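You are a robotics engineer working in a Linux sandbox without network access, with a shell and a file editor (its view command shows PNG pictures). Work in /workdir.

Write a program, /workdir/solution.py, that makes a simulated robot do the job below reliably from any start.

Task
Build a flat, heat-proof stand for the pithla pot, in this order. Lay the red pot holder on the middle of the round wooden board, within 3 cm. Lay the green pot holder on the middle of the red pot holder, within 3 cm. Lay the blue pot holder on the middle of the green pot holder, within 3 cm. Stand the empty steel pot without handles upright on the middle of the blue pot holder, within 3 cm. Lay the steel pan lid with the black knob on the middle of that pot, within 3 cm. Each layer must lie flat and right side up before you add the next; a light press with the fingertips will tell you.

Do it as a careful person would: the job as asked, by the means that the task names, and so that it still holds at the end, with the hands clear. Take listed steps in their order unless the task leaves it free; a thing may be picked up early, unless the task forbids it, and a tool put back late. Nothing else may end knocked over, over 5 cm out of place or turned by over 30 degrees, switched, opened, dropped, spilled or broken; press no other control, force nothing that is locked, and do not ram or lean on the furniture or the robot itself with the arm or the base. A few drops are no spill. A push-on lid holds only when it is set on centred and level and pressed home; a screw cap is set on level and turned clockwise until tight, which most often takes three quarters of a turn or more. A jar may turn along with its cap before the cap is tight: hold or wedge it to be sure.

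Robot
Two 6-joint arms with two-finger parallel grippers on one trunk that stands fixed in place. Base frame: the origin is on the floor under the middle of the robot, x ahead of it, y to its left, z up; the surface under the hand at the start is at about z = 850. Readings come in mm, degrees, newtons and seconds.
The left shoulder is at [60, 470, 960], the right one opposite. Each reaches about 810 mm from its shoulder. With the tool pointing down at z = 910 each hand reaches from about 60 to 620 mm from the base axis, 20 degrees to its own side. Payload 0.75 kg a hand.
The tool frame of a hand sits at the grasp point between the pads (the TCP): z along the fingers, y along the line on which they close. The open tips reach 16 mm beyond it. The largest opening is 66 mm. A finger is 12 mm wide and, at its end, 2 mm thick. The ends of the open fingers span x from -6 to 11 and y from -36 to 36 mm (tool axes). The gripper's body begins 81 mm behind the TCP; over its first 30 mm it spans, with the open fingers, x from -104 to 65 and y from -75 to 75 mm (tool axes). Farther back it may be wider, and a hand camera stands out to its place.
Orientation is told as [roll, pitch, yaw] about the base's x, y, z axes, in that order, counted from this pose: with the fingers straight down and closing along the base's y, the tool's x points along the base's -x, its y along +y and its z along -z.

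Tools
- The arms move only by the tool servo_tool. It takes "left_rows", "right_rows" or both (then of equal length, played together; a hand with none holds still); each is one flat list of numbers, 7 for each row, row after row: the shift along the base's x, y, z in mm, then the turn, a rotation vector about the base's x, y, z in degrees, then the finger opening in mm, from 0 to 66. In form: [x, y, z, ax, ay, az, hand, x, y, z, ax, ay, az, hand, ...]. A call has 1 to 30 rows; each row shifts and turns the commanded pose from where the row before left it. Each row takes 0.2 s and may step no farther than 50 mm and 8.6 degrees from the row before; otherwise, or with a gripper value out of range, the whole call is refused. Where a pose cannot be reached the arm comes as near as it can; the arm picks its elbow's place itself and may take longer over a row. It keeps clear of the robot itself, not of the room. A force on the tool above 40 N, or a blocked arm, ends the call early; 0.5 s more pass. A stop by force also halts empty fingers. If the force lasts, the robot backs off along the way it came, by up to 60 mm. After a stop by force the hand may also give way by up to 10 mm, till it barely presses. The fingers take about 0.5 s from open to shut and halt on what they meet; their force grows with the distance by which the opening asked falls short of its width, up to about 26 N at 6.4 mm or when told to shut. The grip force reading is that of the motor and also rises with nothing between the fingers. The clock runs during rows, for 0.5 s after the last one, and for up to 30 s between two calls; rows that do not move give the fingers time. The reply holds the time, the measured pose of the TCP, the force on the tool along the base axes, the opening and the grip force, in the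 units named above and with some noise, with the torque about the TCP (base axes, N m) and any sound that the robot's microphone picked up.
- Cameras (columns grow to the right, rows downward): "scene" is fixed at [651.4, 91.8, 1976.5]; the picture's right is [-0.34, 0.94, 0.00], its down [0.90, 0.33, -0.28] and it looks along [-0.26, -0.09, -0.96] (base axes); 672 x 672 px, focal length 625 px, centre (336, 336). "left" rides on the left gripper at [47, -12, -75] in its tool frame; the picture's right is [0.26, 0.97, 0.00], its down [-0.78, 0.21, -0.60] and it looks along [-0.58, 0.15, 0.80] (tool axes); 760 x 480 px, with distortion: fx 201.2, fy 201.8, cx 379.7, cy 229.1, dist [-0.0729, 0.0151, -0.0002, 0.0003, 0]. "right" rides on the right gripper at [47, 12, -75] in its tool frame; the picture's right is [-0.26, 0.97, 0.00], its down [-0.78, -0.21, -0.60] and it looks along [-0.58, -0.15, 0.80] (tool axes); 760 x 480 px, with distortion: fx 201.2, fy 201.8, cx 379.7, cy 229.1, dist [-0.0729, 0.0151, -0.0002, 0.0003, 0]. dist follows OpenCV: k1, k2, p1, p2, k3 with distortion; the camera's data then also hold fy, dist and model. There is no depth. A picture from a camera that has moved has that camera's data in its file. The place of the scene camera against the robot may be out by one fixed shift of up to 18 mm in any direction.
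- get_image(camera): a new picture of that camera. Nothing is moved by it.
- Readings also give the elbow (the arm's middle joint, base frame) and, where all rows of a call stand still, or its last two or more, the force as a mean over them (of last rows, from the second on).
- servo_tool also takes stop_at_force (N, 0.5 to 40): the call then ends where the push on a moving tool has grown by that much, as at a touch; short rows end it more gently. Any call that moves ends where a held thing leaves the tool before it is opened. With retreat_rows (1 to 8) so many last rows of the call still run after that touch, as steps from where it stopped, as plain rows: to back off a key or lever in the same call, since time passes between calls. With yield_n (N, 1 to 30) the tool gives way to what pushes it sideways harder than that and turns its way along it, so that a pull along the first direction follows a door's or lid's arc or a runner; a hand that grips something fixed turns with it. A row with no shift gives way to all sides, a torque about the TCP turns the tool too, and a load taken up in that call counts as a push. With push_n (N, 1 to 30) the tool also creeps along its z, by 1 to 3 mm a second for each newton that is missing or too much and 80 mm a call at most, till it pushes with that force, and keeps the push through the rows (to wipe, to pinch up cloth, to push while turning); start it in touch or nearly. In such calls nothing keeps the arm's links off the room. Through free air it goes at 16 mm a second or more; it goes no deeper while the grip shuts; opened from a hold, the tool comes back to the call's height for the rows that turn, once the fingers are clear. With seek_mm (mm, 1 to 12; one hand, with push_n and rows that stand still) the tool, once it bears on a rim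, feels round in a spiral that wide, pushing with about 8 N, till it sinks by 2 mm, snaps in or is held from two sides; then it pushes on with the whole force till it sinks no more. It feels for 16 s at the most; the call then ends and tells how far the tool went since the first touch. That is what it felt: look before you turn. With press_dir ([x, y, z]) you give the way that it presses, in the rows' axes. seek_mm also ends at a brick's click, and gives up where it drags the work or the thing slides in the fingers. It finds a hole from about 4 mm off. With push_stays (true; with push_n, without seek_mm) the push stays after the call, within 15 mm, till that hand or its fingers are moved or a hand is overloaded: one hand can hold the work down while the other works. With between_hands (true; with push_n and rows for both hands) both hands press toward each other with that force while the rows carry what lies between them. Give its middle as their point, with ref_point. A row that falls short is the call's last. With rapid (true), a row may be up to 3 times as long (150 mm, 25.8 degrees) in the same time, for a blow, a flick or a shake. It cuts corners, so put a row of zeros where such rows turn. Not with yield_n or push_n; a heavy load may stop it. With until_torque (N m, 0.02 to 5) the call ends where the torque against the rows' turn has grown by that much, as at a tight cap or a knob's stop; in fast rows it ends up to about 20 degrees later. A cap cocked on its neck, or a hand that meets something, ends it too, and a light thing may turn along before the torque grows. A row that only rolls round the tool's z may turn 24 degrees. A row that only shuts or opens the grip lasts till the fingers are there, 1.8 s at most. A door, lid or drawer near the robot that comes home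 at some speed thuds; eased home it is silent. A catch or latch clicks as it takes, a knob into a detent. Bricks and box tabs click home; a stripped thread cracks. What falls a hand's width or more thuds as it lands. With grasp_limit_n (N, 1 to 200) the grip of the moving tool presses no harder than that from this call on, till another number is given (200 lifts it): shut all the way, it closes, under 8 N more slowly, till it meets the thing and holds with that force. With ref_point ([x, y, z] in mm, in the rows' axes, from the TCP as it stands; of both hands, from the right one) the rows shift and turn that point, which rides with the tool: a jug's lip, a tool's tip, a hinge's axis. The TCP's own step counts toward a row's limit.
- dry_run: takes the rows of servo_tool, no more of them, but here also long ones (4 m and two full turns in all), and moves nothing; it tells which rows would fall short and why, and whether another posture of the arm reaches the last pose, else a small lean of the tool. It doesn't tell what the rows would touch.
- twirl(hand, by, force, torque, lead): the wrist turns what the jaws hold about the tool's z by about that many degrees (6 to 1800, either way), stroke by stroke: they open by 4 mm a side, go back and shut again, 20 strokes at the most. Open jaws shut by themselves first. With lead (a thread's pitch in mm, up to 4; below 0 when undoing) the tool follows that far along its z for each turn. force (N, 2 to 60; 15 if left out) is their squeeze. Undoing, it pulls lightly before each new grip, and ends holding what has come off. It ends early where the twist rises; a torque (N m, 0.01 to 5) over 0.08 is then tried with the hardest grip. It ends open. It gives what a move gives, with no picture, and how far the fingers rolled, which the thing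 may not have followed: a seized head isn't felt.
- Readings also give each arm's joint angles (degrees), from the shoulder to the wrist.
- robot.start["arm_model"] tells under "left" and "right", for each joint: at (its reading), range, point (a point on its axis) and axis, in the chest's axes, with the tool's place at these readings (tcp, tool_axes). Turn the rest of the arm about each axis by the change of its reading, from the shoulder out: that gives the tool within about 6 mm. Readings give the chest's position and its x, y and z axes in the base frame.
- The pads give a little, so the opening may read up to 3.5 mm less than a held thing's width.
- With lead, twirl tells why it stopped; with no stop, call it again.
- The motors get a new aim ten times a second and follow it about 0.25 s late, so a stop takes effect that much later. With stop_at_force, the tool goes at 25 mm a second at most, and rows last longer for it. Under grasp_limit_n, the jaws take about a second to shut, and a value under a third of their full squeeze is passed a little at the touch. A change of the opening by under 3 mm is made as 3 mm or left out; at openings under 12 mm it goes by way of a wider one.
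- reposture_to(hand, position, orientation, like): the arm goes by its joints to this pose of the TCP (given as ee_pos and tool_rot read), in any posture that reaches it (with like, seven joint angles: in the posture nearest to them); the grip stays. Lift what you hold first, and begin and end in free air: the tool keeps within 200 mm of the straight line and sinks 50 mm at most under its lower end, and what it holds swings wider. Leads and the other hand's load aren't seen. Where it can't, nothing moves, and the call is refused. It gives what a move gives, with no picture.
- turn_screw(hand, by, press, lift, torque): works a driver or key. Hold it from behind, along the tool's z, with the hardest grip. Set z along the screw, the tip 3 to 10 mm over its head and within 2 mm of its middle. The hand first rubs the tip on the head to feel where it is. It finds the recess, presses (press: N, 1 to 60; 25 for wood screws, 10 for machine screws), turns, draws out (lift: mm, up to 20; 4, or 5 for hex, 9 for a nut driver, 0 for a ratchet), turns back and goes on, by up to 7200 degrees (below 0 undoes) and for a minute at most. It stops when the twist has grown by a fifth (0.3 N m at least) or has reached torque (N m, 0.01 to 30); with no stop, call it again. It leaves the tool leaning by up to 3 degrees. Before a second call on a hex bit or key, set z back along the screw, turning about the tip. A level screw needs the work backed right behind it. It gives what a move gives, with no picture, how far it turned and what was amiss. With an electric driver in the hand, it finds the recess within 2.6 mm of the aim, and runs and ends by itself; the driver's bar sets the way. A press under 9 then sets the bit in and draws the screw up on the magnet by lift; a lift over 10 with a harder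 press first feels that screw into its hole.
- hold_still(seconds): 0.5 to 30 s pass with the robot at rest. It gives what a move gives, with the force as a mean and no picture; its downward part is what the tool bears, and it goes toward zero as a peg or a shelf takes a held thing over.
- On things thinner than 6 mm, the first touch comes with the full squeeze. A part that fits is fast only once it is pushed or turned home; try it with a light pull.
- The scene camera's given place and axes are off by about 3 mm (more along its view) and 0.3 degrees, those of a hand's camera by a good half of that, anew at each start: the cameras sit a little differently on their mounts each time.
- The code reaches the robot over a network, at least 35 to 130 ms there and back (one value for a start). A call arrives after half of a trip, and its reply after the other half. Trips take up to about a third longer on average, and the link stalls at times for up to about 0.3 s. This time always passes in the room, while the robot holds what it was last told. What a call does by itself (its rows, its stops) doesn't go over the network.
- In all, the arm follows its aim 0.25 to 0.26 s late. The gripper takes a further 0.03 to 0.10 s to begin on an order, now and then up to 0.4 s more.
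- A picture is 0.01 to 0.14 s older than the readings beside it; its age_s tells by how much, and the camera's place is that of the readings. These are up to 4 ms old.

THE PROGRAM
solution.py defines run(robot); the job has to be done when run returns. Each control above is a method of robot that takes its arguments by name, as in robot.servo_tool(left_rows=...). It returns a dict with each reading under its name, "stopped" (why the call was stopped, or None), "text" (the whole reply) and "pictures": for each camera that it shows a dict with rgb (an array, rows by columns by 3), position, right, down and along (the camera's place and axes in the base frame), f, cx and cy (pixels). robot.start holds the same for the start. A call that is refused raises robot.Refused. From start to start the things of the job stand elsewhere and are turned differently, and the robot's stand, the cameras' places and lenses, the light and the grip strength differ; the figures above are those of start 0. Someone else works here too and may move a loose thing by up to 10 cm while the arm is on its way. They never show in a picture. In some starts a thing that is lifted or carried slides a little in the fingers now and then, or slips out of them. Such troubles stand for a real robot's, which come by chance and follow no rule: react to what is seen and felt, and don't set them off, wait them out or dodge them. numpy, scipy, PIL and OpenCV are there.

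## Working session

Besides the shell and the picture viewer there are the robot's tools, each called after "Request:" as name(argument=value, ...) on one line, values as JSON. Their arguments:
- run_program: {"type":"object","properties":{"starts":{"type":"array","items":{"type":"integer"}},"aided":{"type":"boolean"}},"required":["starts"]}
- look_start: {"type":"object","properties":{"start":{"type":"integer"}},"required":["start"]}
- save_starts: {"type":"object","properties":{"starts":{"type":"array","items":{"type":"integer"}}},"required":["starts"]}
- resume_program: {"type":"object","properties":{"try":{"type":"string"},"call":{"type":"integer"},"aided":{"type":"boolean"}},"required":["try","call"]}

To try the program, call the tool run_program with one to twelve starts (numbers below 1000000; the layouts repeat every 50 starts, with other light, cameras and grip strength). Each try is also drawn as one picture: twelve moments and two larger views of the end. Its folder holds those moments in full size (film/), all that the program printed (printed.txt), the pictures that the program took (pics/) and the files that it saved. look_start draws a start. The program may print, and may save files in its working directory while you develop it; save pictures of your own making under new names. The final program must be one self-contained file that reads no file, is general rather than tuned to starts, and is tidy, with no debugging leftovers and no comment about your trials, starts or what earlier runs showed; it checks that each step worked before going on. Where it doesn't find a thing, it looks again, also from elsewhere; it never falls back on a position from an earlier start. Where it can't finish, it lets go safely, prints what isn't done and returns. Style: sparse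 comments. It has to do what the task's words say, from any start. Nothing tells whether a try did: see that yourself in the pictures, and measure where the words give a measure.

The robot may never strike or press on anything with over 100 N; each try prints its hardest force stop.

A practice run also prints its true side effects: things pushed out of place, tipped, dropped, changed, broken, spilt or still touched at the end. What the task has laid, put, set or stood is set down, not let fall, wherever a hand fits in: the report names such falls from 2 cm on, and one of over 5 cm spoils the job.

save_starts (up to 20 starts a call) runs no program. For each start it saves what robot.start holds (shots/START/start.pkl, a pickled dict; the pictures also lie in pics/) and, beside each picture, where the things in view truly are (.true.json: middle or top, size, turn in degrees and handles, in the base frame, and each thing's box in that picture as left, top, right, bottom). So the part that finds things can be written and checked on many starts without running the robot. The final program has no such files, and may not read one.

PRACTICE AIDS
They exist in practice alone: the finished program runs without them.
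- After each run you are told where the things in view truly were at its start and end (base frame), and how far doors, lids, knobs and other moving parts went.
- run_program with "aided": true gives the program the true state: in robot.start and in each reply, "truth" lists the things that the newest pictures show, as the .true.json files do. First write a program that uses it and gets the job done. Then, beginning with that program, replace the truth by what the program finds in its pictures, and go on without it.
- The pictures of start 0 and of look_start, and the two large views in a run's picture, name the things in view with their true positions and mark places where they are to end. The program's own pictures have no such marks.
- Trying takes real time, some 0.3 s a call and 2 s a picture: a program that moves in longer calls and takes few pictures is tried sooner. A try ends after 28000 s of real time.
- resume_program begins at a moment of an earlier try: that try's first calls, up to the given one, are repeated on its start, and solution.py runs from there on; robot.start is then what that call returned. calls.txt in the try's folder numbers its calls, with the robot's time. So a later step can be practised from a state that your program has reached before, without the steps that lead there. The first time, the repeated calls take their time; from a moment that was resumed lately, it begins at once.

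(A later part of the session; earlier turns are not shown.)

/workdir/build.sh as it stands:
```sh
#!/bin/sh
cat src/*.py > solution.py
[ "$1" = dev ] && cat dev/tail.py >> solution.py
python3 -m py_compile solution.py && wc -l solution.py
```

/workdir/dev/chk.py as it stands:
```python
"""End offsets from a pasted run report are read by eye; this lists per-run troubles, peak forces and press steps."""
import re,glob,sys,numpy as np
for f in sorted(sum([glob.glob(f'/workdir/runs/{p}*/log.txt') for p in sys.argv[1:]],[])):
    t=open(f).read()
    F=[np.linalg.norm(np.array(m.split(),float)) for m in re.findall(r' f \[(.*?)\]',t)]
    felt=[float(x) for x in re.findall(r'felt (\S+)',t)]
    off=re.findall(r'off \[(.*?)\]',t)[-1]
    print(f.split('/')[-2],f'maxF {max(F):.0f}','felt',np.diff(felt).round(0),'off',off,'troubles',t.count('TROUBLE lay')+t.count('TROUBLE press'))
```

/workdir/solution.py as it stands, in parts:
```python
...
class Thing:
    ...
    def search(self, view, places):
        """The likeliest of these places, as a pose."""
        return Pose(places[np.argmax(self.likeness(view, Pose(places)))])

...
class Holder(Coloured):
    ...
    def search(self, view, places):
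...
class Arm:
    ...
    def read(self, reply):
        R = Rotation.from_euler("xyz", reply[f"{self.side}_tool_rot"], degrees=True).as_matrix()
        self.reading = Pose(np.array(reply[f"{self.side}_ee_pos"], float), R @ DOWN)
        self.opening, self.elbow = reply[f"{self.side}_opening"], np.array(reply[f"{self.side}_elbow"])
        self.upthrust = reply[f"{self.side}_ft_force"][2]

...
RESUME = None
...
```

Request:
run_program(starts=[77,78,79,80,81,82,83,84,85,86,87,88], aided=true)

```text
start 77: the program ran to its end; ended at 351 s after 354 calls; force stops 0; side effects: none; picture: runs/025_start77/film.png
truly, at the start (base frame, mm): pot holder middle [317.0, 311.0, 856.0], turned 93.0 degrees; round rolling board middle [370.0, 70.0, 861.0], turned -90.0 degrees; pot holder middle [373.0, -178.0, 856.0], turned -97.0 degrees; pot holder middle [314.0, -425.0, 856.0], turned -179.0 degrees; small steel pot middle [592.0, -179.0, 894.0], turned -94.0 degrees; steel pan lid middle [590.0, 290.0, 870.0], turned -90.0 degrees; top brown cabinet drawer middle [521.0, 100.0, 728.0], slid to 0.0 (shut 0.0, open 575.0)
truly, at the end (base frame, mm): pot holder middle [361.0, 72.0, 878.0], turned 86.0 degrees; round rolling board middle [370.0, 70.0, 861.0], turned -90.0 degrees; pot holder middle [368.0, 69.0, 888.0], turned 147.0 degrees; pot holder middle [375.0, 70.0, 899.0], turned 180.0 degrees; small steel pot middle [373.0, 71.0, 947.0], turned -91.0 degrees; steel pan lid middle [371.0, 73.0, 1011.0], turned -91.0 degrees
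truly, parts that move: top brown cabinet drawer slides from 0 (shut) to 575 (open) mm: 0 at the start, 0 to 0 on the way, 0 at the end
[20] choose red p left cost 1 lean 0 camx -1.0 stack [369.5  68.5 878. ]
[83] choose green right cost 6 lean 0 camx 1.0 stack [368.3  74.  888.5]
[153] choose blue  right cost 6 lean 15 camx 1.0 stack [363.7  80.3 899. ]
[229] choose steel right cost 4 lean 20 camx 0.9 stack [365.9  77.9 991.5]
[301] choose pan l left cost 3 lean 20 camx -0.7 stack [368.1  71.  992.5]
Done: each layer lies flat on the middle of the one below.

start 78: the program ran to its end; ended at 477 s after 458 calls; force stops 0; side effects: none; picture: runs/025_start78/film.png
truly, at the start (base frame, mm): pot holder middle [318.0, 323.0, 856.0], turned 73.0 degrees; round rolling board middle [370.0, 70.0, 861.0], turned -90.0 degrees; pot holder middle [309.0, -173.0, 856.0], turned -86.0 degrees; pot holder middle [467.0, -389.0, 856.0], turned -86.0 degrees; small steel pot middle [546.0, -145.0, 894.0], turned 84.0 degrees; steel pan lid middle [590.0, 290.0, 870.0], turned -90.0 degrees; chopped coriander bowl middle [655.0, -390.0, 868.0], turned -90.0 degrees; top brown cabinet drawer middle [521.0, 100.0, 728.0], slid to 0.0 (shut 0.0, open 575.0)
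truly, at the end (base frame, mm): pot holder middle [359.0, 72.0, 878.0], turned 72.0 degrees; round rolling board middle [370.0, 70.0, 861.0], turned -90.0 degrees; pot holder middle [367.0, 64.0, 888.0], turned 145.0 degrees; pot holder middle [370.0, 64.0, 899.0], turned 179.0 degrees; small steel pot middle [367.0, 64.0, 947.0], turned 91.0 degrees; steel pan lid middle [369.0, 65.0, 1011.0], turned -92.0 degrees
truly, parts that move: top brown cabinet drawer slides from 0 (shut) to 575 (open) mm: 0 at the start, 0 to 0 on the way, 0 at the end; second brown cabinet drawer slides from 0 (shut) to 575 (open) mm: 0 at the start, 0 to 0 on the way, 0 at the end
[20] choose red p left cost 4 lean 0 camx 1.0 stack [371.3  75.3 878. ]
[83] choose green right cost 7 lean 0 camx 1.0 stack [369.5  83.2 888.5]
Trying again: the green pot holder has been moved
[91] choose green right cost 17 lean 0 camx 1.0 stack [369.4  83.2 888.5]
Trying again: the green pot holder is not where it was
[99] choose green right cost 22 lean 0 camx 1.0 stack [369.4  83.2 888.5]
Trying again: the green pot holder is not where it was
[107] choose green right cost 23 lean 0 camx -1.0 relay [ 300. -180.  856.]
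[164] choose green right cost 5 lean 0 camx 1.0 stack [369.5  83.2 888.5]
[230] choose blue  right cost 16 lean 0 camx -1.0 relay [ 360. -280.  856.]
[279] choose blue  right cost 7 lean 15 camx -1.0 stack [361.7  89.9 899. ]
[344] choose steel right cost 5 lean 20 camx 0.9 stack [363.4  81.5 991.5]
[408] choose pan l left cost 3 lean 20 camx -0.7 stack [366.   71.7 992.5]
Done: each layer lies flat on the middle of the one below.

start 79: the program ran to its end; ended at 480 s after 498 calls; force stops 0; side effects: none; picture: runs/025_start79/film.png
truly, at the start (base frame, mm): pot holder middle [309.0, 465.0, 856.0], turned -97.0 degrees; round rolling board middle [370.0, 170.0, 861.0], turned -90.0 degrees; pot holder middle [335.0, -84.0, 856.0], turned -73.0 degrees; pot holder middle [348.0, -334.0, 856.0], turned 179.0 degrees; small steel pot middle [564.0, -103.0, 894.0], turned 81.0 degrees; steel pan lid middle [590.0, 390.0, 870.0], turned -90.0 degrees; top brown cabinet drawer middle [521.0, 200.0, 728.0], slid to 0.0 (shut 0.0, open 575.0)
truly, at the end (base frame, mm): pot holder middle [375.0, 186.0, 878.0], turned -74.0 degrees; round rolling board middle [369.0, 175.0, 861.0], turned -88.0 degrees; pot holder middle [371.0, 188.0, 888.0], turned -4.0 degrees; pot holder middle [369.0, 184.0, 899.0], turned 42.0 degrees; small steel pot middle [370.0, 180.0, 947.0], turned 87.0 degrees; steel pan lid middle [368.0, 181.0, 1011.0], turned -90.0 degrees; chopped green chilli bowl middle [340.0, -540.0, 868.0], turned -90.0 degrees
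truly, parts that move: top brown cabinet drawer slides from 0 (shut) to 575 (open) mm: 0 at the start, 0 to 0 on the way, 0 at the end; second brown cabinet drawer slides from 0 (shut) to 575 (open) mm: 0 at the start, 0 to 0 on the way, 0 at the end; big burner knob turns from 0 (shut) to 170 (open) degrees: 0 at the start, 0 to 0 on the way, 0 at the end
[19] choose red p left cost 1 lean 0 camx -1.0 stack [372.7 168.  878. ]
[94] choose green right cost 14 lean 15 camx -1.0 relay [320. -80. 856.]
[137] choose green left cost 3 lean 0 camx -1.0 stack [373.1 172.  888.5]
[203] choose blue  right cost 13 lean 0 camx -1.0 relay [340. -80. 856.]
[266] choose blue  left cost 3 lean 0 camx 1.0 stack [382.1 172.4 899. ]
[329] choose steel right cost 8 lean 12 camx 0.7 relay [320. -40. 938.]
[382] choose steel left cost 1 lean 12 camx 0.9 stack [378.4 180.5 991.5]
[445] choose pan l left cost 2 lean 20 camx -0.9 stack [375.8 179.7 992.5]
Done: each layer lies flat on the middle of the one below.

start 80: the program ran to its end; ended at 506 s after 478 calls; force stops 0; side effects: none; picture: runs/025_start80/film.png
truly, at the start (base frame, mm): pot holder middle [333.0, 451.0, 856.0], turned -14.0 degrees; round rolling board middle [370.0, 170.0, 861.0], turned -90.0 degrees; pot holder middle [371.0, -90.0, 856.0], turned 93.0 degrees; pot holder middle [392.0, -360.0, 856.0], turned 175.0 degrees; small steel pot middle [605.0, -115.0, 894.0], turned -122.0 degrees; steel pan lid middle [590.0, 390.0, 870.0], turned -90.0 degrees; top brown cabinet drawer middle [521.0, 200.0, 728.0], slid to 0.0 (shut 0.0, open 575.0)
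truly, at the end (base frame, mm): pot holder middle [374.0, 179.0, 878.0], turned -19.0 degrees; round rolling board middle [369.0, 170.0, 861.0], turned -90.0 degrees; pot holder middle [375.0, 177.0, 888.0], turned 21.0 degrees; pot holder middle [379.0, 174.0, 899.0], turned -5.0 degrees; small steel pot middle [370.0, 172.0, 947.0], turned -118.0 degrees; steel pan lid middle [365.0, 175.0, 1011.0], turned -92.0 degrees; chopped green chilli bowl middle [340.0, -540.0, 868.0], turned -90.0 degrees
truly, parts that move: top brown cabinet drawer slides from 0 (shut) to 575 (open) mm: 0 at the start, 0 to 0 on the way, 0 at the end; second brown cabinet drawer slides from 0 (shut) to 575 (open) mm: 0 at the start, 0 to 0 on the way, 0 at the end; big burner knob turns from 0 (shut) to 170 (open) degrees: 0 at the start, 0 to 0 on the way, 0 at the end
[20] choose red p left cost 1 lean 0 camx 1.0 stack [358.3 161.9 878. ]
[94] choose green right cost 12 lean 0 camx 1.0 relay [360. -80. 856.]
[135] choose green left cost 3 lean 0 camx 1.0 stack [361.3 162.1 888.5]
[197] choose blue  right cost 13 lean 0 camx 1.0 relay [360. -80. 856.]
[243] choose blue  left cost 14 lean 0 camx 1.0 stack [362.5 162.8 899. ]
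[308] choose steel right cost 11 lean 20 camx 0.5 relay [360. -80. 938.]
[355] choose steel left cost 3 lean 12 camx 0.9 stack [363.4 167.5 991.5]
[423] choose pan l left cost 2 lean 20 camx -0.9 stack [359.1 168.  992.5]
Done: each layer lies flat on the middle of the one below.

start 81: the program ran to its end; ended at 534 s after 535 calls; force stops 0; side effects: none; picture: runs/025_start81/film.png
truly, at the start (base frame, mm): pot holder middle [344.0, 437.0, 856.0], turned 86.0 degrees; round rolling board middle [370.0, 170.0, 861.0], turned -90.0 degrees; pot holder middle [350.0, -70.0, 856.0], turned -90.0 degrees; pot holder middle [324.0, -350.0, 856.0], turned -93.0 degrees; small steel pot middle [598.0, -44.0, 894.0], turned -73.0 degrees; steel pan lid middle [590.0, 390.0, 870.0], turned -90.0 degrees; top brown cabinet drawer middle [521.0, 200.0, 728.0], slid to 0.0 (shut 0.0, open 575.0)
truly, at the end (base frame, mm): pot holder middle [371.0, 179.0, 878.0], turned 57.0 degrees; round rolling board middle [370.0, 170.0, 861.0], turned -90.0 degrees; pot holder middle [378.0, 179.0, 888.0], turned 24.0 degrees; pot holder middle [379.0, 176.0, 899.0], turned -3.0 degrees; small steel pot middle [373.0, 172.0, 947.0], turned -73.0 degrees; steel pan lid middle [370.0, 171.0, 1011.0], turned -91.0 degrees; chopped green chilli bowl middle [340.0, -540.0, 868.0], turned -90.0 degrees
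truly, parts that move: top brown cabinet drawer slides from 0 (shut) to 575 (open) mm: 0 at the start, 0 to 0 on the way, 0 at the end; second brown cabinet drawer slides from 0 (shut) to 575 (open) mm: 0 at the start, 0 to 0 on the way, 0 at the end
[20] choose red p left cost 5 lean 0 camx 1.0 stack [370.1 168.4 878. ]
[86] choose green right cost 14 lean 0 camx 1.0 relay [320. -80. 856.]
[140] choose green left cost 2 lean 0 camx 1.0 stack [366.9 167.4 888.5]
[204] choose blue  right cost 10 lean 0 camx -1.0 relay [320. -80. 856.]
Trying again: the right arm was stopped: stopped in row 4 (right hand): the held thing left the tool; the commanded pose is now the measured one
[228] choose blue  right cost 12 lean 0 camx 1.0 relay [320. -80. 856.]
Trying again: the right arm was stopped: stopped in row 5 (right hand): the held thing left the tool; the commanded pose is now the measured one
[257] choose blue  right cost 14 lean 15 camx -1.0 relay [320. -80. 856.]
[309] choose blue  left cost 2 lean 0 camx 1.0 stack [368.6 168.2 899. ]
[372] choose steel right cost 15 lean 30 camx 0.7 relay [320. -40. 938.]
[413] choose steel left cost 1 lean 12 camx 0.9 stack [372.2 173.  991.5]
[479] choose pan l left cost 2 lean 20 camx -0.9 stack [367.3 171.5 992.5]
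Done: each layer lies flat on the middle of the one below.

start 82: the program ran to its end; ended at 341 s after 348 calls; force stops 0; side effects: none; picture: runs/025_start82/film.png
truly, at the start (base frame, mm): pot holder middle [353.0, 362.0, 856.0], turned 179.0 degrees; round rolling board middle [370.0, 70.0, 861.0], turned -90.0 degrees; pot holder middle [320.0, -179.0, 856.0], turned -176.0 degrees; pot holder middle [304.0, -406.0, 856.0], turned 94.0 degrees; small steel pot middle [631.0, -188.0, 894.0], turned -86.0 degrees; steel pan lid middle [590.0, 290.0, 870.0], turned -90.0 degrees; chopped coriander bowl middle [655.0, -390.0, 868.0], turned -90.0 degrees; top brown cabinet drawer middle [521.0, 100.0, 728.0], slid to 0.0 (shut 0.0, open 575.0)
truly, at the end (base frame, mm): pot holder middle [362.0, 71.0, 878.0], turned 105.0 degrees; round rolling board middle [370.0, 70.0, 861.0], turned -90.0 degrees; pot holder middle [365.0, 69.0, 888.0], turned 150.0 degrees; pot holder middle [365.0, 71.0, 899.0], turned 150.0 degrees; small steel pot middle [364.0, 69.0, 947.0], turned -62.0 degrees; steel pan lid middle [361.0, 76.0, 1011.0], turned -105.0 degrees
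truly, parts that move: top brown cabinet drawer slides from 0 (shut) to 575 (open) mm: 0 at the start, 0 to 0 on the way, 0 at the end; pot cupboard drawer slides from 0 (shut) to 575 (open) mm: 0 at the start, 0 to 0 on the way, 0 at the end; second brown cabinet drawer slides from 0 (shut) to 575 (open) mm: 0 at the start, 0 to 0 on the way, 0 at the end
[22] choose red p left cost 1 lean 0 camx -1.0 stack [381.2  63.  878. ]
[92] choose green right cost 4 lean 0 camx 1.0 stack [378.2  68.5 888.5]
[156] choose blue  right cost 18 lean 0 camx 1.0 stack [376.3  72.5 899. ]
[231] choose steel right cost 4 lean 20 camx 0.7 stack [373.1  68.4 991.5]
[289] choose pan l left cost 4 lean 20 camx -0.8 stack [371.1  61.9 992.5]
Done: each layer lies flat on the middle of the one below.

start 83: the program ran to its end; ended at 462 s after 469 calls; force stops 0; side effects: none; picture: runs/025_start83/film.png
truly, at the start (base frame, mm): pot holder middle [333.0, 447.0, 856.0], turned 100.0 degrees; round rolling board middle [370.0, 170.0, 861.0], turned -90.0 degrees; pot holder middle [350.0, -70.0, 856.0], turned -90.0 degrees; pot holder middle [380.0, -332.0, 856.0], turned 92.0 degrees; small steel pot middle [592.0, -126.0, 894.0], turned 14.0 degrees; steel pan lid middle [590.0, 390.0, 870.0], turned -90.0 degrees; top brown cabinet drawer middle [521.0, 200.0, 728.0], slid to 0.0 (shut 0.0, open 575.0)
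truly, at the end (base frame, mm): pot holder middle [358.0, 166.0, 878.0], turned 108.0 degrees; round rolling board middle [370.0, 170.0, 861.0], turned -90.0 degrees; pot holder middle [364.0, 170.0, 888.0], turned 18.0 degrees; pot holder middle [363.0, 167.0, 899.0], turned 48.0 degrees; small steel pot middle [365.0, 161.0, 947.0], turned 16.0 degrees; steel pan lid middle [366.0, 161.0, 1011.0], turned -89.0 degrees; chopped green chilli bowl middle [340.0, -540.0, 868.0], turned -90.0 degrees
truly, parts that move: top brown cabinet drawer slides from 0 (shut) to 575 (open) mm: 0 at the start, 0 to 0 on the way, 0 at the end; second brown cabinet drawer slides from 0 (shut) to 575 (open) mm: 0 at the start, 0 to 0 on the way, 0 at the end
[18] choose red p left cost 6 lean 0 camx 1.0 stack [375.4 175.1 878. ]
[80] choose green right cost 15 lean 15 camx -1.0 relay [340. -80. 856.]
[124] choose green left cost 3 lean 0 camx 1.0 stack [371.4 169.8 888.5]
[185] choose blue  right cost 10 lean 0 camx -1.0 relay [360. -80. 856.]
[231] choose blue  left cost 4 lean 0 camx 1.0 stack [374.3 168.1 899. ]
[297] choose steel right cost 9 lean 12 camx 0.5 relay [320. -40. 938.]
[346] choose steel left cost 1 lean 12 camx 0.9 stack [366.5 167.9 991.5]
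[411] choose pan l left cost 2 lean 20 camx -0.9 stack [366.9 161.9 992.5]
Done: each layer lies flat on the middle of the one below.

start 84: the program ran to its end; ended at 475 s after 441 calls; force stops 0; side effects: none; picture: runs/025_start84/film.png
truly, at the start (base frame, mm): pot holder middle [300.0, 403.0, 856.0], turned 176.0 degrees; round rolling board middle [370.0, 120.0, 861.0], turned -90.0 degrees; pot holder middle [320.0, -124.0, 856.0], turned -95.0 degrees; pot holder middle [367.0, -380.0, 856.0], turned -85.0 degrees; small steel pot middle [564.0, -171.0, 894.0], turned -174.0 degrees; steel pan lid middle [590.0, 340.0, 870.0], turned -90.0 degrees; top brown cabinet drawer middle [521.0, 150.0, 728.0], slid to 0.0 (shut 0.0, open 575.0)
truly, at the end (base frame, mm): pot holder middle [357.0, 119.0, 878.0], turned 141.0 degrees; round rolling board middle [372.0, 117.0, 861.0], turned -88.0 degrees; pot holder middle [359.0, 123.0, 888.0], turned -3.0 degrees; pot holder middle [358.0, 111.0, 899.0], turned 176.0 degrees; small steel pot middle [351.0, 124.0, 947.0], turned -179.0 degrees; steel pan lid middle [349.0, 127.0, 1011.0], turned -91.0 degrees; chopped green chilli bowl middle [340.0, -590.0, 868.0], turned -90.0 degrees
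truly, parts that move: top brown cabinet drawer slides from 0 (shut) to 575 (open) mm: 0 at the start, 0 to 0 on the way, 0 at the end; second brown cabinet drawer slides from 0 (shut) to 575 (open) mm: 0 at the start, 0 to 0 on the way, 0 at the end
[18] choose red p left cost 1 lean 0 camx -1.0 stack [374.  127.1 878. ]
[74] choose green right cost 15 lean 0 camx -1.0 relay [ 300. -140.  856.]
Trying again: the green pot holder is not where it was
[81] choose green right cost 15 lean 0 camx -1.0 relay [ 300. -140.  856.]
[125] choose green left cost 7 lean 15 camx -1.0 stack [371.5 116.9 888.5]
[197] choose blue  right cost 11 lean 15 camx -1.0 stack [360.8 129.  899. ]
[259] choose steel right cost 6 lean 12 camx 0.3 relay [280. -80. 938.]
[307] choose steel left cost 1 lean 12 camx 1.0 stack [362.1 126.2 991.5]
[384] choose pan l left cost 2 lean 20 camx -0.8 stack [352.6 125.8 992.5]
Done: each layer lies flat on the middle of the one below.

start 85: the program ran to its end; ended at 394 s after 356 calls; force stops 0; side effects: none; picture: runs/025_start85/film.png
truly, at the start (base frame, mm): pot holder middle [320.0, 348.0, 856.0], turned -96.0 degrees; round rolling board middle [370.0, 120.0, 861.0], turned -90.0 degrees; pot holder middle [343.0, -132.0, 856.0], turned 91.0 degrees; pot holder middle [364.0, -354.0, 856.0], turned 88.0 degrees; small steel pot middle [611.0, -48.0, 894.0], turned 80.0 degrees; steel pan lid middle [590.0, 340.0, 870.0], turned -90.0 degrees; top brown cabinet drawer middle [521.0, 150.0, 728.0], slid to 0.0 (shut 0.0, open 575.0)
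truly, at the end (base frame, mm): pot holder middle [370.0, 134.0, 878.0], turned -42.0 degrees; round rolling board middle [368.0, 123.0, 861.0], turned -88.0 degrees; pot holder middle [365.0, 122.0, 888.0], turned 155.0 degrees; pot holder middle [368.0, 119.0, 899.0], turned -177.0 degrees; small steel pot middle [368.0, 120.0, 947.0], turned 112.0 degrees; steel pan lid middle [366.0, 124.0, 1011.0], turned -105.0 degrees
truly, parts that move: top brown cabinet drawer slides from 0 (shut) to 575 (open) mm: 0 at the start, 0 to 0 on the way, 0 at the end; second brown cabinet drawer slides from 0 (shut) to 575 (open) mm: 0 at the start, 0 to 0 on the way, 0 at the end
[19] choose red p left cost 1 lean 0 camx -1.0 stack [373.7 108.2 878. ]
[83] choose green right cost 9 lean 15 camx 1.0 stack [375.  125.9 888.5]
Trying again: the green pot holder has been moved
[90] choose green right cost 9 lean 15 camx 1.0 stack [375.  125.9 888.5]
[160] choose blue  right cost 14 lean 15 camx -1.0 stack [372.1 125.9 899. ]
[236] choose steel right cost 12 lean 30 camx 0.7 stack [374.3 120.9 991.5]
[296] choose pan l left cost 2 lean 20 camx -0.9 stack [375.8 114.1 992.5]
Done: each layer lies flat on the middle of the one below.

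start 86: the program ran to its end; ended at 405 s after 370 calls; force stops 0; side effects: none; picture: runs/025_start86/film.png
truly, at the start (base frame, mm): pot holder middle [340.0, 339.0, 856.0], turned 179.0 degrees; round rolling board middle [370.0, 20.0, 861.0], turned -90.0 degrees; pot holder middle [350.0, -220.0, 856.0], turned -90.0 degrees; pot holder middle [364.0, -528.0, 856.0], turned -1.0 degrees; small steel pot middle [613.0, -128.0, 894.0], turned -97.0 degrees; steel pan lid middle [590.0, 240.0, 870.0], turned -90.0 degrees; chopped coriander bowl middle [655.0, -440.0, 868.0], turned -90.0 degrees; top brown cabinet drawer middle [521.0, 50.0, 728.0], slid to 0.0 (shut 0.0, open 575.0)
truly, at the end (base frame, mm): pot holder middle [353.0, 24.0, 878.0], turned 88.0 degrees; round rolling board middle [370.0, 20.0, 861.0], turned -90.0 degrees; pot holder middle [364.0, 18.0, 888.0], turned 178.0 degrees; pot holder middle [363.0, 21.0, 899.0], turned 120.0 degrees; small steel pot middle [362.0, 24.0, 947.0], turned -87.0 degrees; steel pan lid middle [365.0, 25.0, 1011.0], turned -91.0 degrees
truly, parts that move: top brown cabinet drawer slides from 0 (shut) to 575 (open) mm: 0 at the start, 0 to 0 on the way, 0 at the end
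[20] choose red p left cost 2 lean 0 camx -1.0 stack [373.1  11.7 878. ]
[91] choose green right cost 3 lean 0 camx 1.0 stack [366.8  18.9 888.5]
[164] choose blue  right cost 2 lean 0 camx -1.0 stack [367.6  18.4 899. ]
[230] choose steel right cost 4 lean 20 camx 0.5 stack [361.8  14.9 991.5]
[270] choose steel left cost 0 lean 12 camx 0.5 stack [361.8  14.9 991.5]
[321] choose pan l left cost 4 lean 35 camx -0.4 stack [363.2  16.5 992.5]
Done: each layer lies flat on the middle of the one below.

start 87: the program ran to its end; ended at 391 s after 395 calls; force stops 0; side effects: none; picture: runs/025_start87/film.png
truly, at the start (base frame, mm): pot holder middle [328.0, 413.0, 856.0], turned 105.0 degrees; round rolling board middle [331.0, 112.0, 861.0], turned 94.0 degrees; pot holder middle [336.0, -127.0, 856.0], turned -93.0 degrees; pot holder middle [311.0, -352.0, 856.0], turned -88.0 degrees; small steel pot middle [577.0, -28.0, 894.0], turned -119.0 degrees; steel pan lid middle [590.0, 340.0, 870.0], turned -90.0 degrees; top brown cabinet drawer middle [521.0, 150.0, 728.0], slid to 0.0 (shut 0.0, open 575.0)
truly, at the end (base frame, mm): pot holder middle [320.0, 118.0, 878.0], turned 104.0 degrees; round rolling board middle [329.0, 115.0, 861.0], turned 93.0 degrees; pot holder middle [326.0, 120.0, 888.0], turned 30.0 degrees; pot holder middle [331.0, 106.0, 898.0], turned -180.0 degrees; small steel pot middle [328.0, 107.0, 947.0], turned -103.0 degrees; steel pan lid middle [328.0, 110.0, 1011.0], turned -92.0 degrees; chopped green chilli bowl middle [340.0, -590.0, 868.0], turned -90.0 degrees
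truly, parts that move: top brown cabinet drawer slides from 0 (shut) to 575 (open) mm: 0 at the start, 0 to 0 on the way, 0 at the end; second brown cabinet drawer slides from 0 (shut) to 575 (open) mm: 0 at the start, 0 to 0 on the way, 0 at the end
[18] choose red p left cost 6 lean 0 camx 1.0 stack [333.7 125.4 878. ]
[87] choose green right cost 15 lean 0 camx -1.0 relay [ 400. -120.  856.]
Trying again: the green pot holder is not where it was
[96] choose green right cost 41 lean 15 camx 1.0 relay [ 320. -120.  856.]
[145] choose green left cost 8 lean 15 camx 1.0 stack [329.7 125.1 888.5]
[209] choose blue  right cost 9 lean 15 camx -1.0 stack [325.3 132.4 899. ]
[278] choose steel right cost 11 lean 30 camx 0.7 stack [325.7 127.9 991.5]
[342] choose pan l left cost 2 lean 20 camx -0.9 stack [326.4 116.  992.5]
Done: each layer lies flat on the middle of the one below.

start 88: the program ran to its end; ended at 523 s after 498 calls; force stops 0; side effects: none; picture: runs/025_start88/film.png
truly, at the start (base frame, mm): pot holder middle [346.0, 377.0, 856.0], turned 91.0 degrees; round rolling board middle [370.0, 120.0, 861.0], turned -90.0 degrees; pot holder middle [401.0, -171.0, 856.0], turned -69.0 degrees; pot holder middle [319.0, -405.0, 856.0], turned 88.0 degrees; small steel pot middle [647.0, -159.0, 894.0], turned -100.0 degrees; steel pan lid middle [590.0, 340.0, 870.0], turned -90.0 degrees; top brown cabinet drawer middle [521.0, 150.0, 728.0], slid to 0.0 (shut 0.0, open 575.0)
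truly, at the end (base frame, mm): pot holder middle [363.0, 124.0, 878.0], turned 91.0 degrees; round rolling board middle [370.0, 120.0, 861.0], turned -90.0 degrees; pot holder middle [372.0, 117.0, 888.0], turned 151.0 degrees; pot holder middle [375.0, 128.0, 899.0], turned 45.0 degrees; small steel pot middle [380.0, 118.0, 947.0], turned -65.0 degrees; steel pan lid middle [383.0, 118.0, 1010.0], turned -117.0 degrees
truly, parts that move: top brown cabinet drawer slides from 0 (shut) to 575 (open) mm: 0 at the start, 0 to 0 on the way, 0 at the end; second brown cabinet drawer slides from 0 (shut) to 575 (open) mm: 0 at the start, 0 to 0 on the way, 0 at the end; pot cupboard drawer slides from 0 (shut) to 575 (open) mm: 0 at the start, 0 to 0 on the way, 0 at the end
[20] choose red p left cost 1 lean 0 camx 1.0 stack [383.4 112.3 878. ]
Trying again: the red pot holder is not where it was
[27] choose red p left cost 2 lean 0 camx 1.0 stack [383.4 112.3 878. ]
[88] choose green right cost 18 lean 0 camx -1.0 relay [ 340. -140.  856.]
[133] choose green left cost 7 lean 15 camx 1.0 stack [380.2 111.  888.5]
Trying again: the left arm was stopped: stopped in row 3 (left hand): the held thing left the tool; the commanded pose is now the measured one
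[158] choose green right cost 9 lean 15 camx 1.0 stack [380.2 120.7 888.5]
[231] choose blue  right cost 20 lean 15 camx 1.0 relay [ 340. -140.  856.]
[283] choose blue  left cost 8 lean 15 camx -1.0 stack [387.8 115.6 899. ]
Trying again: the left arm was stopped: stopped in row 4 (left hand): the held thing left the tool; the commanded pose is now the measured one
[309] choose blue  left cost 8 lean 15 camx 1.0 stack [386.3 113.  899. ]
[372] choose steel right cost 11 lean 30 camx 0.5 stack [385.5 114.8 991.5]
[440] choose pan l left cost 3 lean 20 camx -0.7 stack [388.1 109.9 992.5]
Trying again: the left arm was stopped: stopped in row 1 (left hand): the held thing left the tool; the commanded pose is now the measured one
[457] choose pan l left cost 3 lean 20 camx -0.9 stack [388.1 109.9 992.5]
Done: each layer lies flat on the middle of the one below.
```

```bash
cd /workdir && python3 dev/chk.py 025 | cut -c5-; grep -n "PIC\|=> sight\|=> survey\|TROUBLE lay\|=> choose" runs/025_start78/log.txt | sed -n '24,50p' | cut -c1-150; echo; awk '/^LAY steel/{n++} n==1' runs/025_start86/log.txt | grep "PIC\|=> " | tail -16 | cut -c1-215
```

```text
start77 maxF 32 felt [10. 11. 10. 86. 41.] off  7.3 11.1  5.9 12.7  5.1 troubles 0
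start78 maxF 30 felt [11. 10. 10. 86. 41.] off  6.3 13.9  6.3 15.6  2.  troubles 3
start79 maxF 29 felt [10. 10. 10. 86. 41.] off 12.3 11.4  7.   7.2  1.  troubles 0
start80 maxF 31 felt [10. 10. 10. 84. 43.] off 6.4 8.4 4.1 7.3 5.5 troubles 0
start81 maxF 32 felt [10. 10. 10. 86. 41.] off 7.1 7.8 6.5 8.8 1.8 troubles 2
start82 maxF 33 felt [11. 11. 10. 88. 39.] off  6.2  8.7  0.9 12.3  7.6 troubles 0
start83 maxF 30 felt [10. 10. 10. 89. 39.] off  6.3 10.7  8.8 10.8  2.9 troubles 0
start84 maxF 27 felt [10. 10. 11. 86. 42.] off  6.4 16.8 14.1 11.5  5.7 troubles 1
start85 maxF 33 felt [10. 11. 10. 86. 42.] off 13.  11.8  5.2 12.5  3.6 troubles 1
start86 maxF 27 felt [10. 11. 10. 85. 42.] off  6.5 12.4  6.   7.7  2.  troubles 0
start87 maxF 29 felt [10. 10. 11. 87. 40.] off  8.3 10.1 11.9 17.5  5.2 troubles 1
start88 maxF 33 felt [10. 10. 10. 88. 39.] off  6.9  8.6 11.8 11.2  2.9 troubles 4
120:  => survey rou[365.8  76.8 861. ]0 red[372.1  77.  878. ]166 gre[ 293.  -167.8  856. ]5 blu[ 451.  -384.8  856. ]4 ste[ 543.5 -138.9  938. ]1 pan
123:  => choose green right cost 7 lean 0 camx 1.0 stack [369.5  83.2 888.5]
127:  [85] PIC 15 right truth [309.0, -173.0, 856.0] yaw -86.0 tilt 0 z [850.0, 862.0]
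128:  => sight bias [-0.7  1.4 -4.7] twist [-2.6  3.3  2.8]
132:  [88] PIC 16 right truth [368.0, -173.0, 856.0] yaw -86.0 tilt 0 z [850.0, 862.0]
135:TROUBLE lay the green pot holder has been moved
141:  [91] PIC 17 scene truth [368.0, -173.0, 856.0] yaw -86.0 tilt 0 z [850.0, 862.0]
142:  => survey rou[365.8  76.8 861. ]0 red[372.1  77.  878. ]166 gre[ 352.8 -167.3  856. ]4 blu[ 451.  -384.8  856. ]4 ste[ 543.5 -138.9  938. ]-0 pa
145:  => choose green right cost 17 lean 0 camx 1.0 stack [369.4  83.2 888.5]
149:  [93] PIC 18 right truth [368.0, -173.0, 856.0] yaw -86.0 tilt 0 z [850.0, 862.0]
150:  => sight bias [-1.5  2.4 -5.1] twist [-2.9  3.6  2.1]
154:  [96] PIC 19 right truth [368.0, -173.0, 856.0] yaw -86.0 tilt 0 z [850.0, 862.0]
157:TROUBLE lay the green pot holder is not where it was
163:  [99] PIC 20 scene truth [368.0, -173.0, 856.0] yaw -86.0 tilt 0 z [850.0, 862.0]
164:  => survey rou[365.8  76.8 861. ]0 red[372.1  77.  878. ]165 gre[ 352.7 -167.3  856. ]4 blu[ 451.  -384.8  856. ]4 ste[ 548.4 -140.3  938. ]-2 pa
167:  => choose green right cost 22 lean 0 camx 1.0 stack [369.4  83.2 888.5]
171:  [101] PIC 21 right truth [368.0, -173.0, 856.0] yaw -86.0 tilt 0 z [850.0, 862.0]
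172:  => sight bias [-1.9  1.9 -4.9] twist [-2.7  3.4  2.4]
176:  [104] PIC 22 right truth [368.0, -173.0, 856.0] yaw -86.0 tilt 0 z [850.0, 862.0]
179:TROUBLE lay the green pot holder is not where it was
185:  [107] PIC 23 scene truth [368.0, -173.0, 856.0] yaw -86.0 tilt 0 z [850.0, 862.0]
186:  => survey rou[365.8  76.8 861. ]0 red[372.1  77.  878. ]165 gre[ 352.8 -167.4  856. ]4 blu[ 450.9 -384.8  856. ]4 ste[ 549.3 -140.4  938. ]1 pan
189:  => choose green right cost 23 lean 0 camx -1.0 relay [ 300. -180.  856.]
193:  [109] PIC 24 right truth [368.0, -173.0, 856.0] yaw -86.0 tilt 0 z [850.0, 862.0]
194:  => sight bias [ 2.4 -0.  -6. ] twist [-3.1  1.7  2.7]
197:  [111] PIC 25 right truth [368.0, -173.0, 856.0] yaw -86.0 tilt 0 z [850.0, 862.0]
198:  => sight bias [ 0.5  1.3 -5.5] twist [-3.4  1.6  3. ]

  => measure_hold hold [  3.8 -71.9  17.8] lean [ 0.3 -0.4  0. ] pose [ 598.4 -119.1  997.7] op 7.0
  [246] PIC 45 right truth [539.0, -90.0, 954.0] yaw -94.0 tilt 11 z [890.0, 1018.0]
  => measure_hold hold [  3.8 -71.9  17.8] lean [-0.  -0.2  0. ] pose [ 548.5  -95.2 1023.5] op 7.0
  [248] PIC 46 right truth [489.0, -60.0, 965.0] yaw -95.0 tilt 11 z [900.0, 1030.0]
  => measure_hold hold [  3.8 -71.9  17.8] lean [-0.6 -0.3  0. ] pose [ 499.3  -64.7 1035.1] op 6.7
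  [250] PIC 47 right truth [445.0, -36.0, 974.0] yaw -94.0 tilt 11 z [910.0, 1038.0]
  => measure_hold hold [  3.8 -71.9  17.8] lean [ 0.1 -0.3  0. ] pose [ 454.7  -41.5 1043.4] op 6.7
  [252] PIC 48 right truth [394.0, -10.0, 968.0] yaw -93.0 tilt 15 z [898.0, 1039.0]
  => measure_hold hold [  3.8 -71.9  17.8] lean [-0.4 -0.1  0. ] pose [ 406.2  -14.  1042.7] op 6.7
  [254] PIC 49 right truth [347.0, 15.0, 974.0] yaw -94.0 tilt 14 z [905.0, 1044.0]
  => measure_hold hold [  3.8 -71.9  17.8] lean [ 0.  -0.6  0. ] pose [ 358.8   10.  1048. ] op 6.3
  [257] PIC 50 scene truth [352.0, 23.0, 956.0] yaw -94.0 tilt 12 z [890.0, 1022.0]
  [259] PIC 51 scene truth [348.0, 23.0, 953.0] yaw -95.0 tilt 8 z [894.0, 1011.0]
  => align bias [ 11.7 -11.6   3.2]
  [270] PIC 52 scene truth [347.0, 25.0, 948.0] yaw -94.0 tilt 2 z [900.0, 995.0]
  => survey rou[367.4  11.7 861. ]0 red[372.4  13.3 878. ]-180 gre[362.9  21.2 888.5]-92 blu[366.7  17.8 899. ]-150 ste[347.8  16.9 991.5]-5 pan[591.3 233.4 851. ]1 off [  6.5  12.4   6.   18.9 325.8]
```

```bash
cd /workdir && python3 - <<'EOF'
from PIL import Image
import glob
fs=sorted(glob.glob('runs/025_start78/pics/*.png'),key=lambda f:int(f.split('/')[-1].split('_')[0]))
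W=Image.new('RGB',(1520,480)); W.paste(Image.open(fs[18+2]).convert('RGB'),(0,0)); W.paste(Image.open(fs[19+2]).convert('RGB'),(760,0)); W.save('/tmp/v.png'); print(fs[20],fs[21])
EOF
sed -n 146,156p runs/025_start78/log.txt | cut -c1-170
```

```text
runs/025_start78/pics/109_right.png runs/025_start78/pics/112_right.png
TAKE green pot holder
  [92] r p [ 418.1 -163.4  942.8] lead [2.3 1.  1.2] [ 1.5 -1.4 -0.1] op 43.9 f [-18.7 -13.1  -4.1] [ 537.4   91.9 -146.2] 
SIGHT green pot holder
  [93] PIC 18 right truth [368.0, -173.0, 856.0] yaw -86.0 tilt 0 z [850.0, 862.0]
  => sight bias [-1.5  2.4 -5.1] twist [-2.9  3.6  2.1]
  [94] r p [ 454.1 -160.   902.3] lead [ 4.7 -1.2 15. ] [ 2.1 -3.2 -0.4] op 43.9 f [17.2 14.3 -0.1] [ 515.2   72.2 -146.6] 
  [95] r p [ 457.4 -163.1  913.9] lead [ 3.8 -0.3 17.2] [ 2.1 -3.3 -0.5] op 43.9 f [17.1 13.9 -0.4] [ 513.3   71.5 -146.5] 
SIGHT green pot holder
  [96] PIC 19 right truth [368.0, -173.0, 856.0] yaw -86.0 tilt 0 z [850.0, 862.0]
TROUBLE sight the green pot holder is not where it was
TROUBLE take the green pot holder is not where it was
```

View /tmp/v.png

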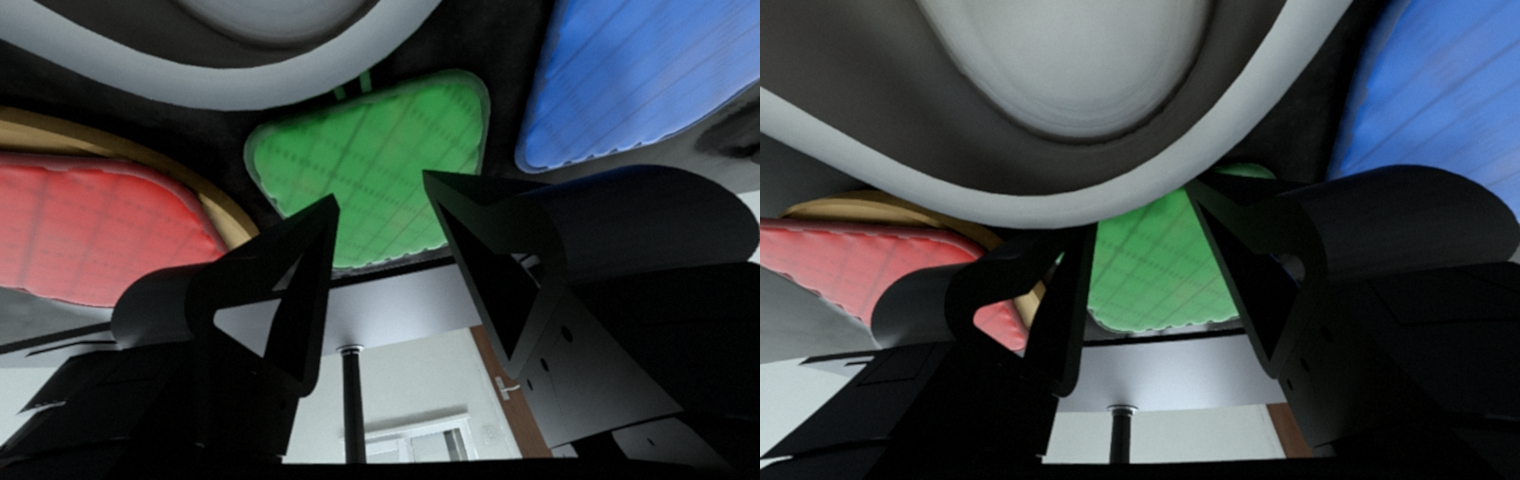

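```bash
cd /workdir && rm -rf src_bak_025 && cp -r src src_bak_025 && ./build.sh && python3 - <<'EOF'
import ast,re,collections
s=open('solution.py').read(); t=ast.parse(s)
defs=set()
for n in ast.walk(t):
    if isinstance(n,(ast.FunctionDef,ast.ClassDef)): defs.add(n.name)
    if isinstance(n,ast.Name) and isinstance(n.ctx,ast.Store): defs.add(n.id)
    if isinstance(n,ast.Attribute) and isinstance(n.ctx,ast.Store): defs.add(n.attr)
    if isinstance(n,ast.alias): defs.add(n.asname or n.name)
loads=collections.Counter([n.id for n in ast.walk(t) if isinstance(n,ast.Name) and isinstance(n.ctx,ast.Load)]+[n.attr for n in ast.walk(t) if isinstance(n,ast.Attribute) and isinstance(n.ctx,ast.Load)])
print('never read:',sorted(d for d in defs if not loads[d]))
print('longest line',max(map(len,s.split('\n'))))
print([l.strip() for l in s.split('\n') if re.search(r'truth|open\(|RESUME|trial run|start \d|debug|TODO',l)])
print([l.strip() for l in s.split('\n') if '#' in l or 'print(' in l])
EOF
```

```text
1160 solution.py
never read: ['_', '__getitem__', '__matmul__', 'run']
longest line 116
[]
['# ---------------------------------------------------------------- seeing', '# ---------------------------------------------------------------- moving', '# ---------------------------------------------------------------- planning', '# ---------------------------------------------------------------- the job', '# -- knowing where things are', '# -- the empty hand', '# -- taking and setting down', "# A loop right over the one below is in the fingers' way; opposite loops make the pile lopsided.", '# -- the whole', 'print(f"Trying again: {trouble}")', 'print("Done: each layer lies flat on the middle of the one below.")', 'print(f"Stopped: {reason}. Not in place: {\', \'.join(thing.name for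 thing in job.layers[job.built:])}.")']
```

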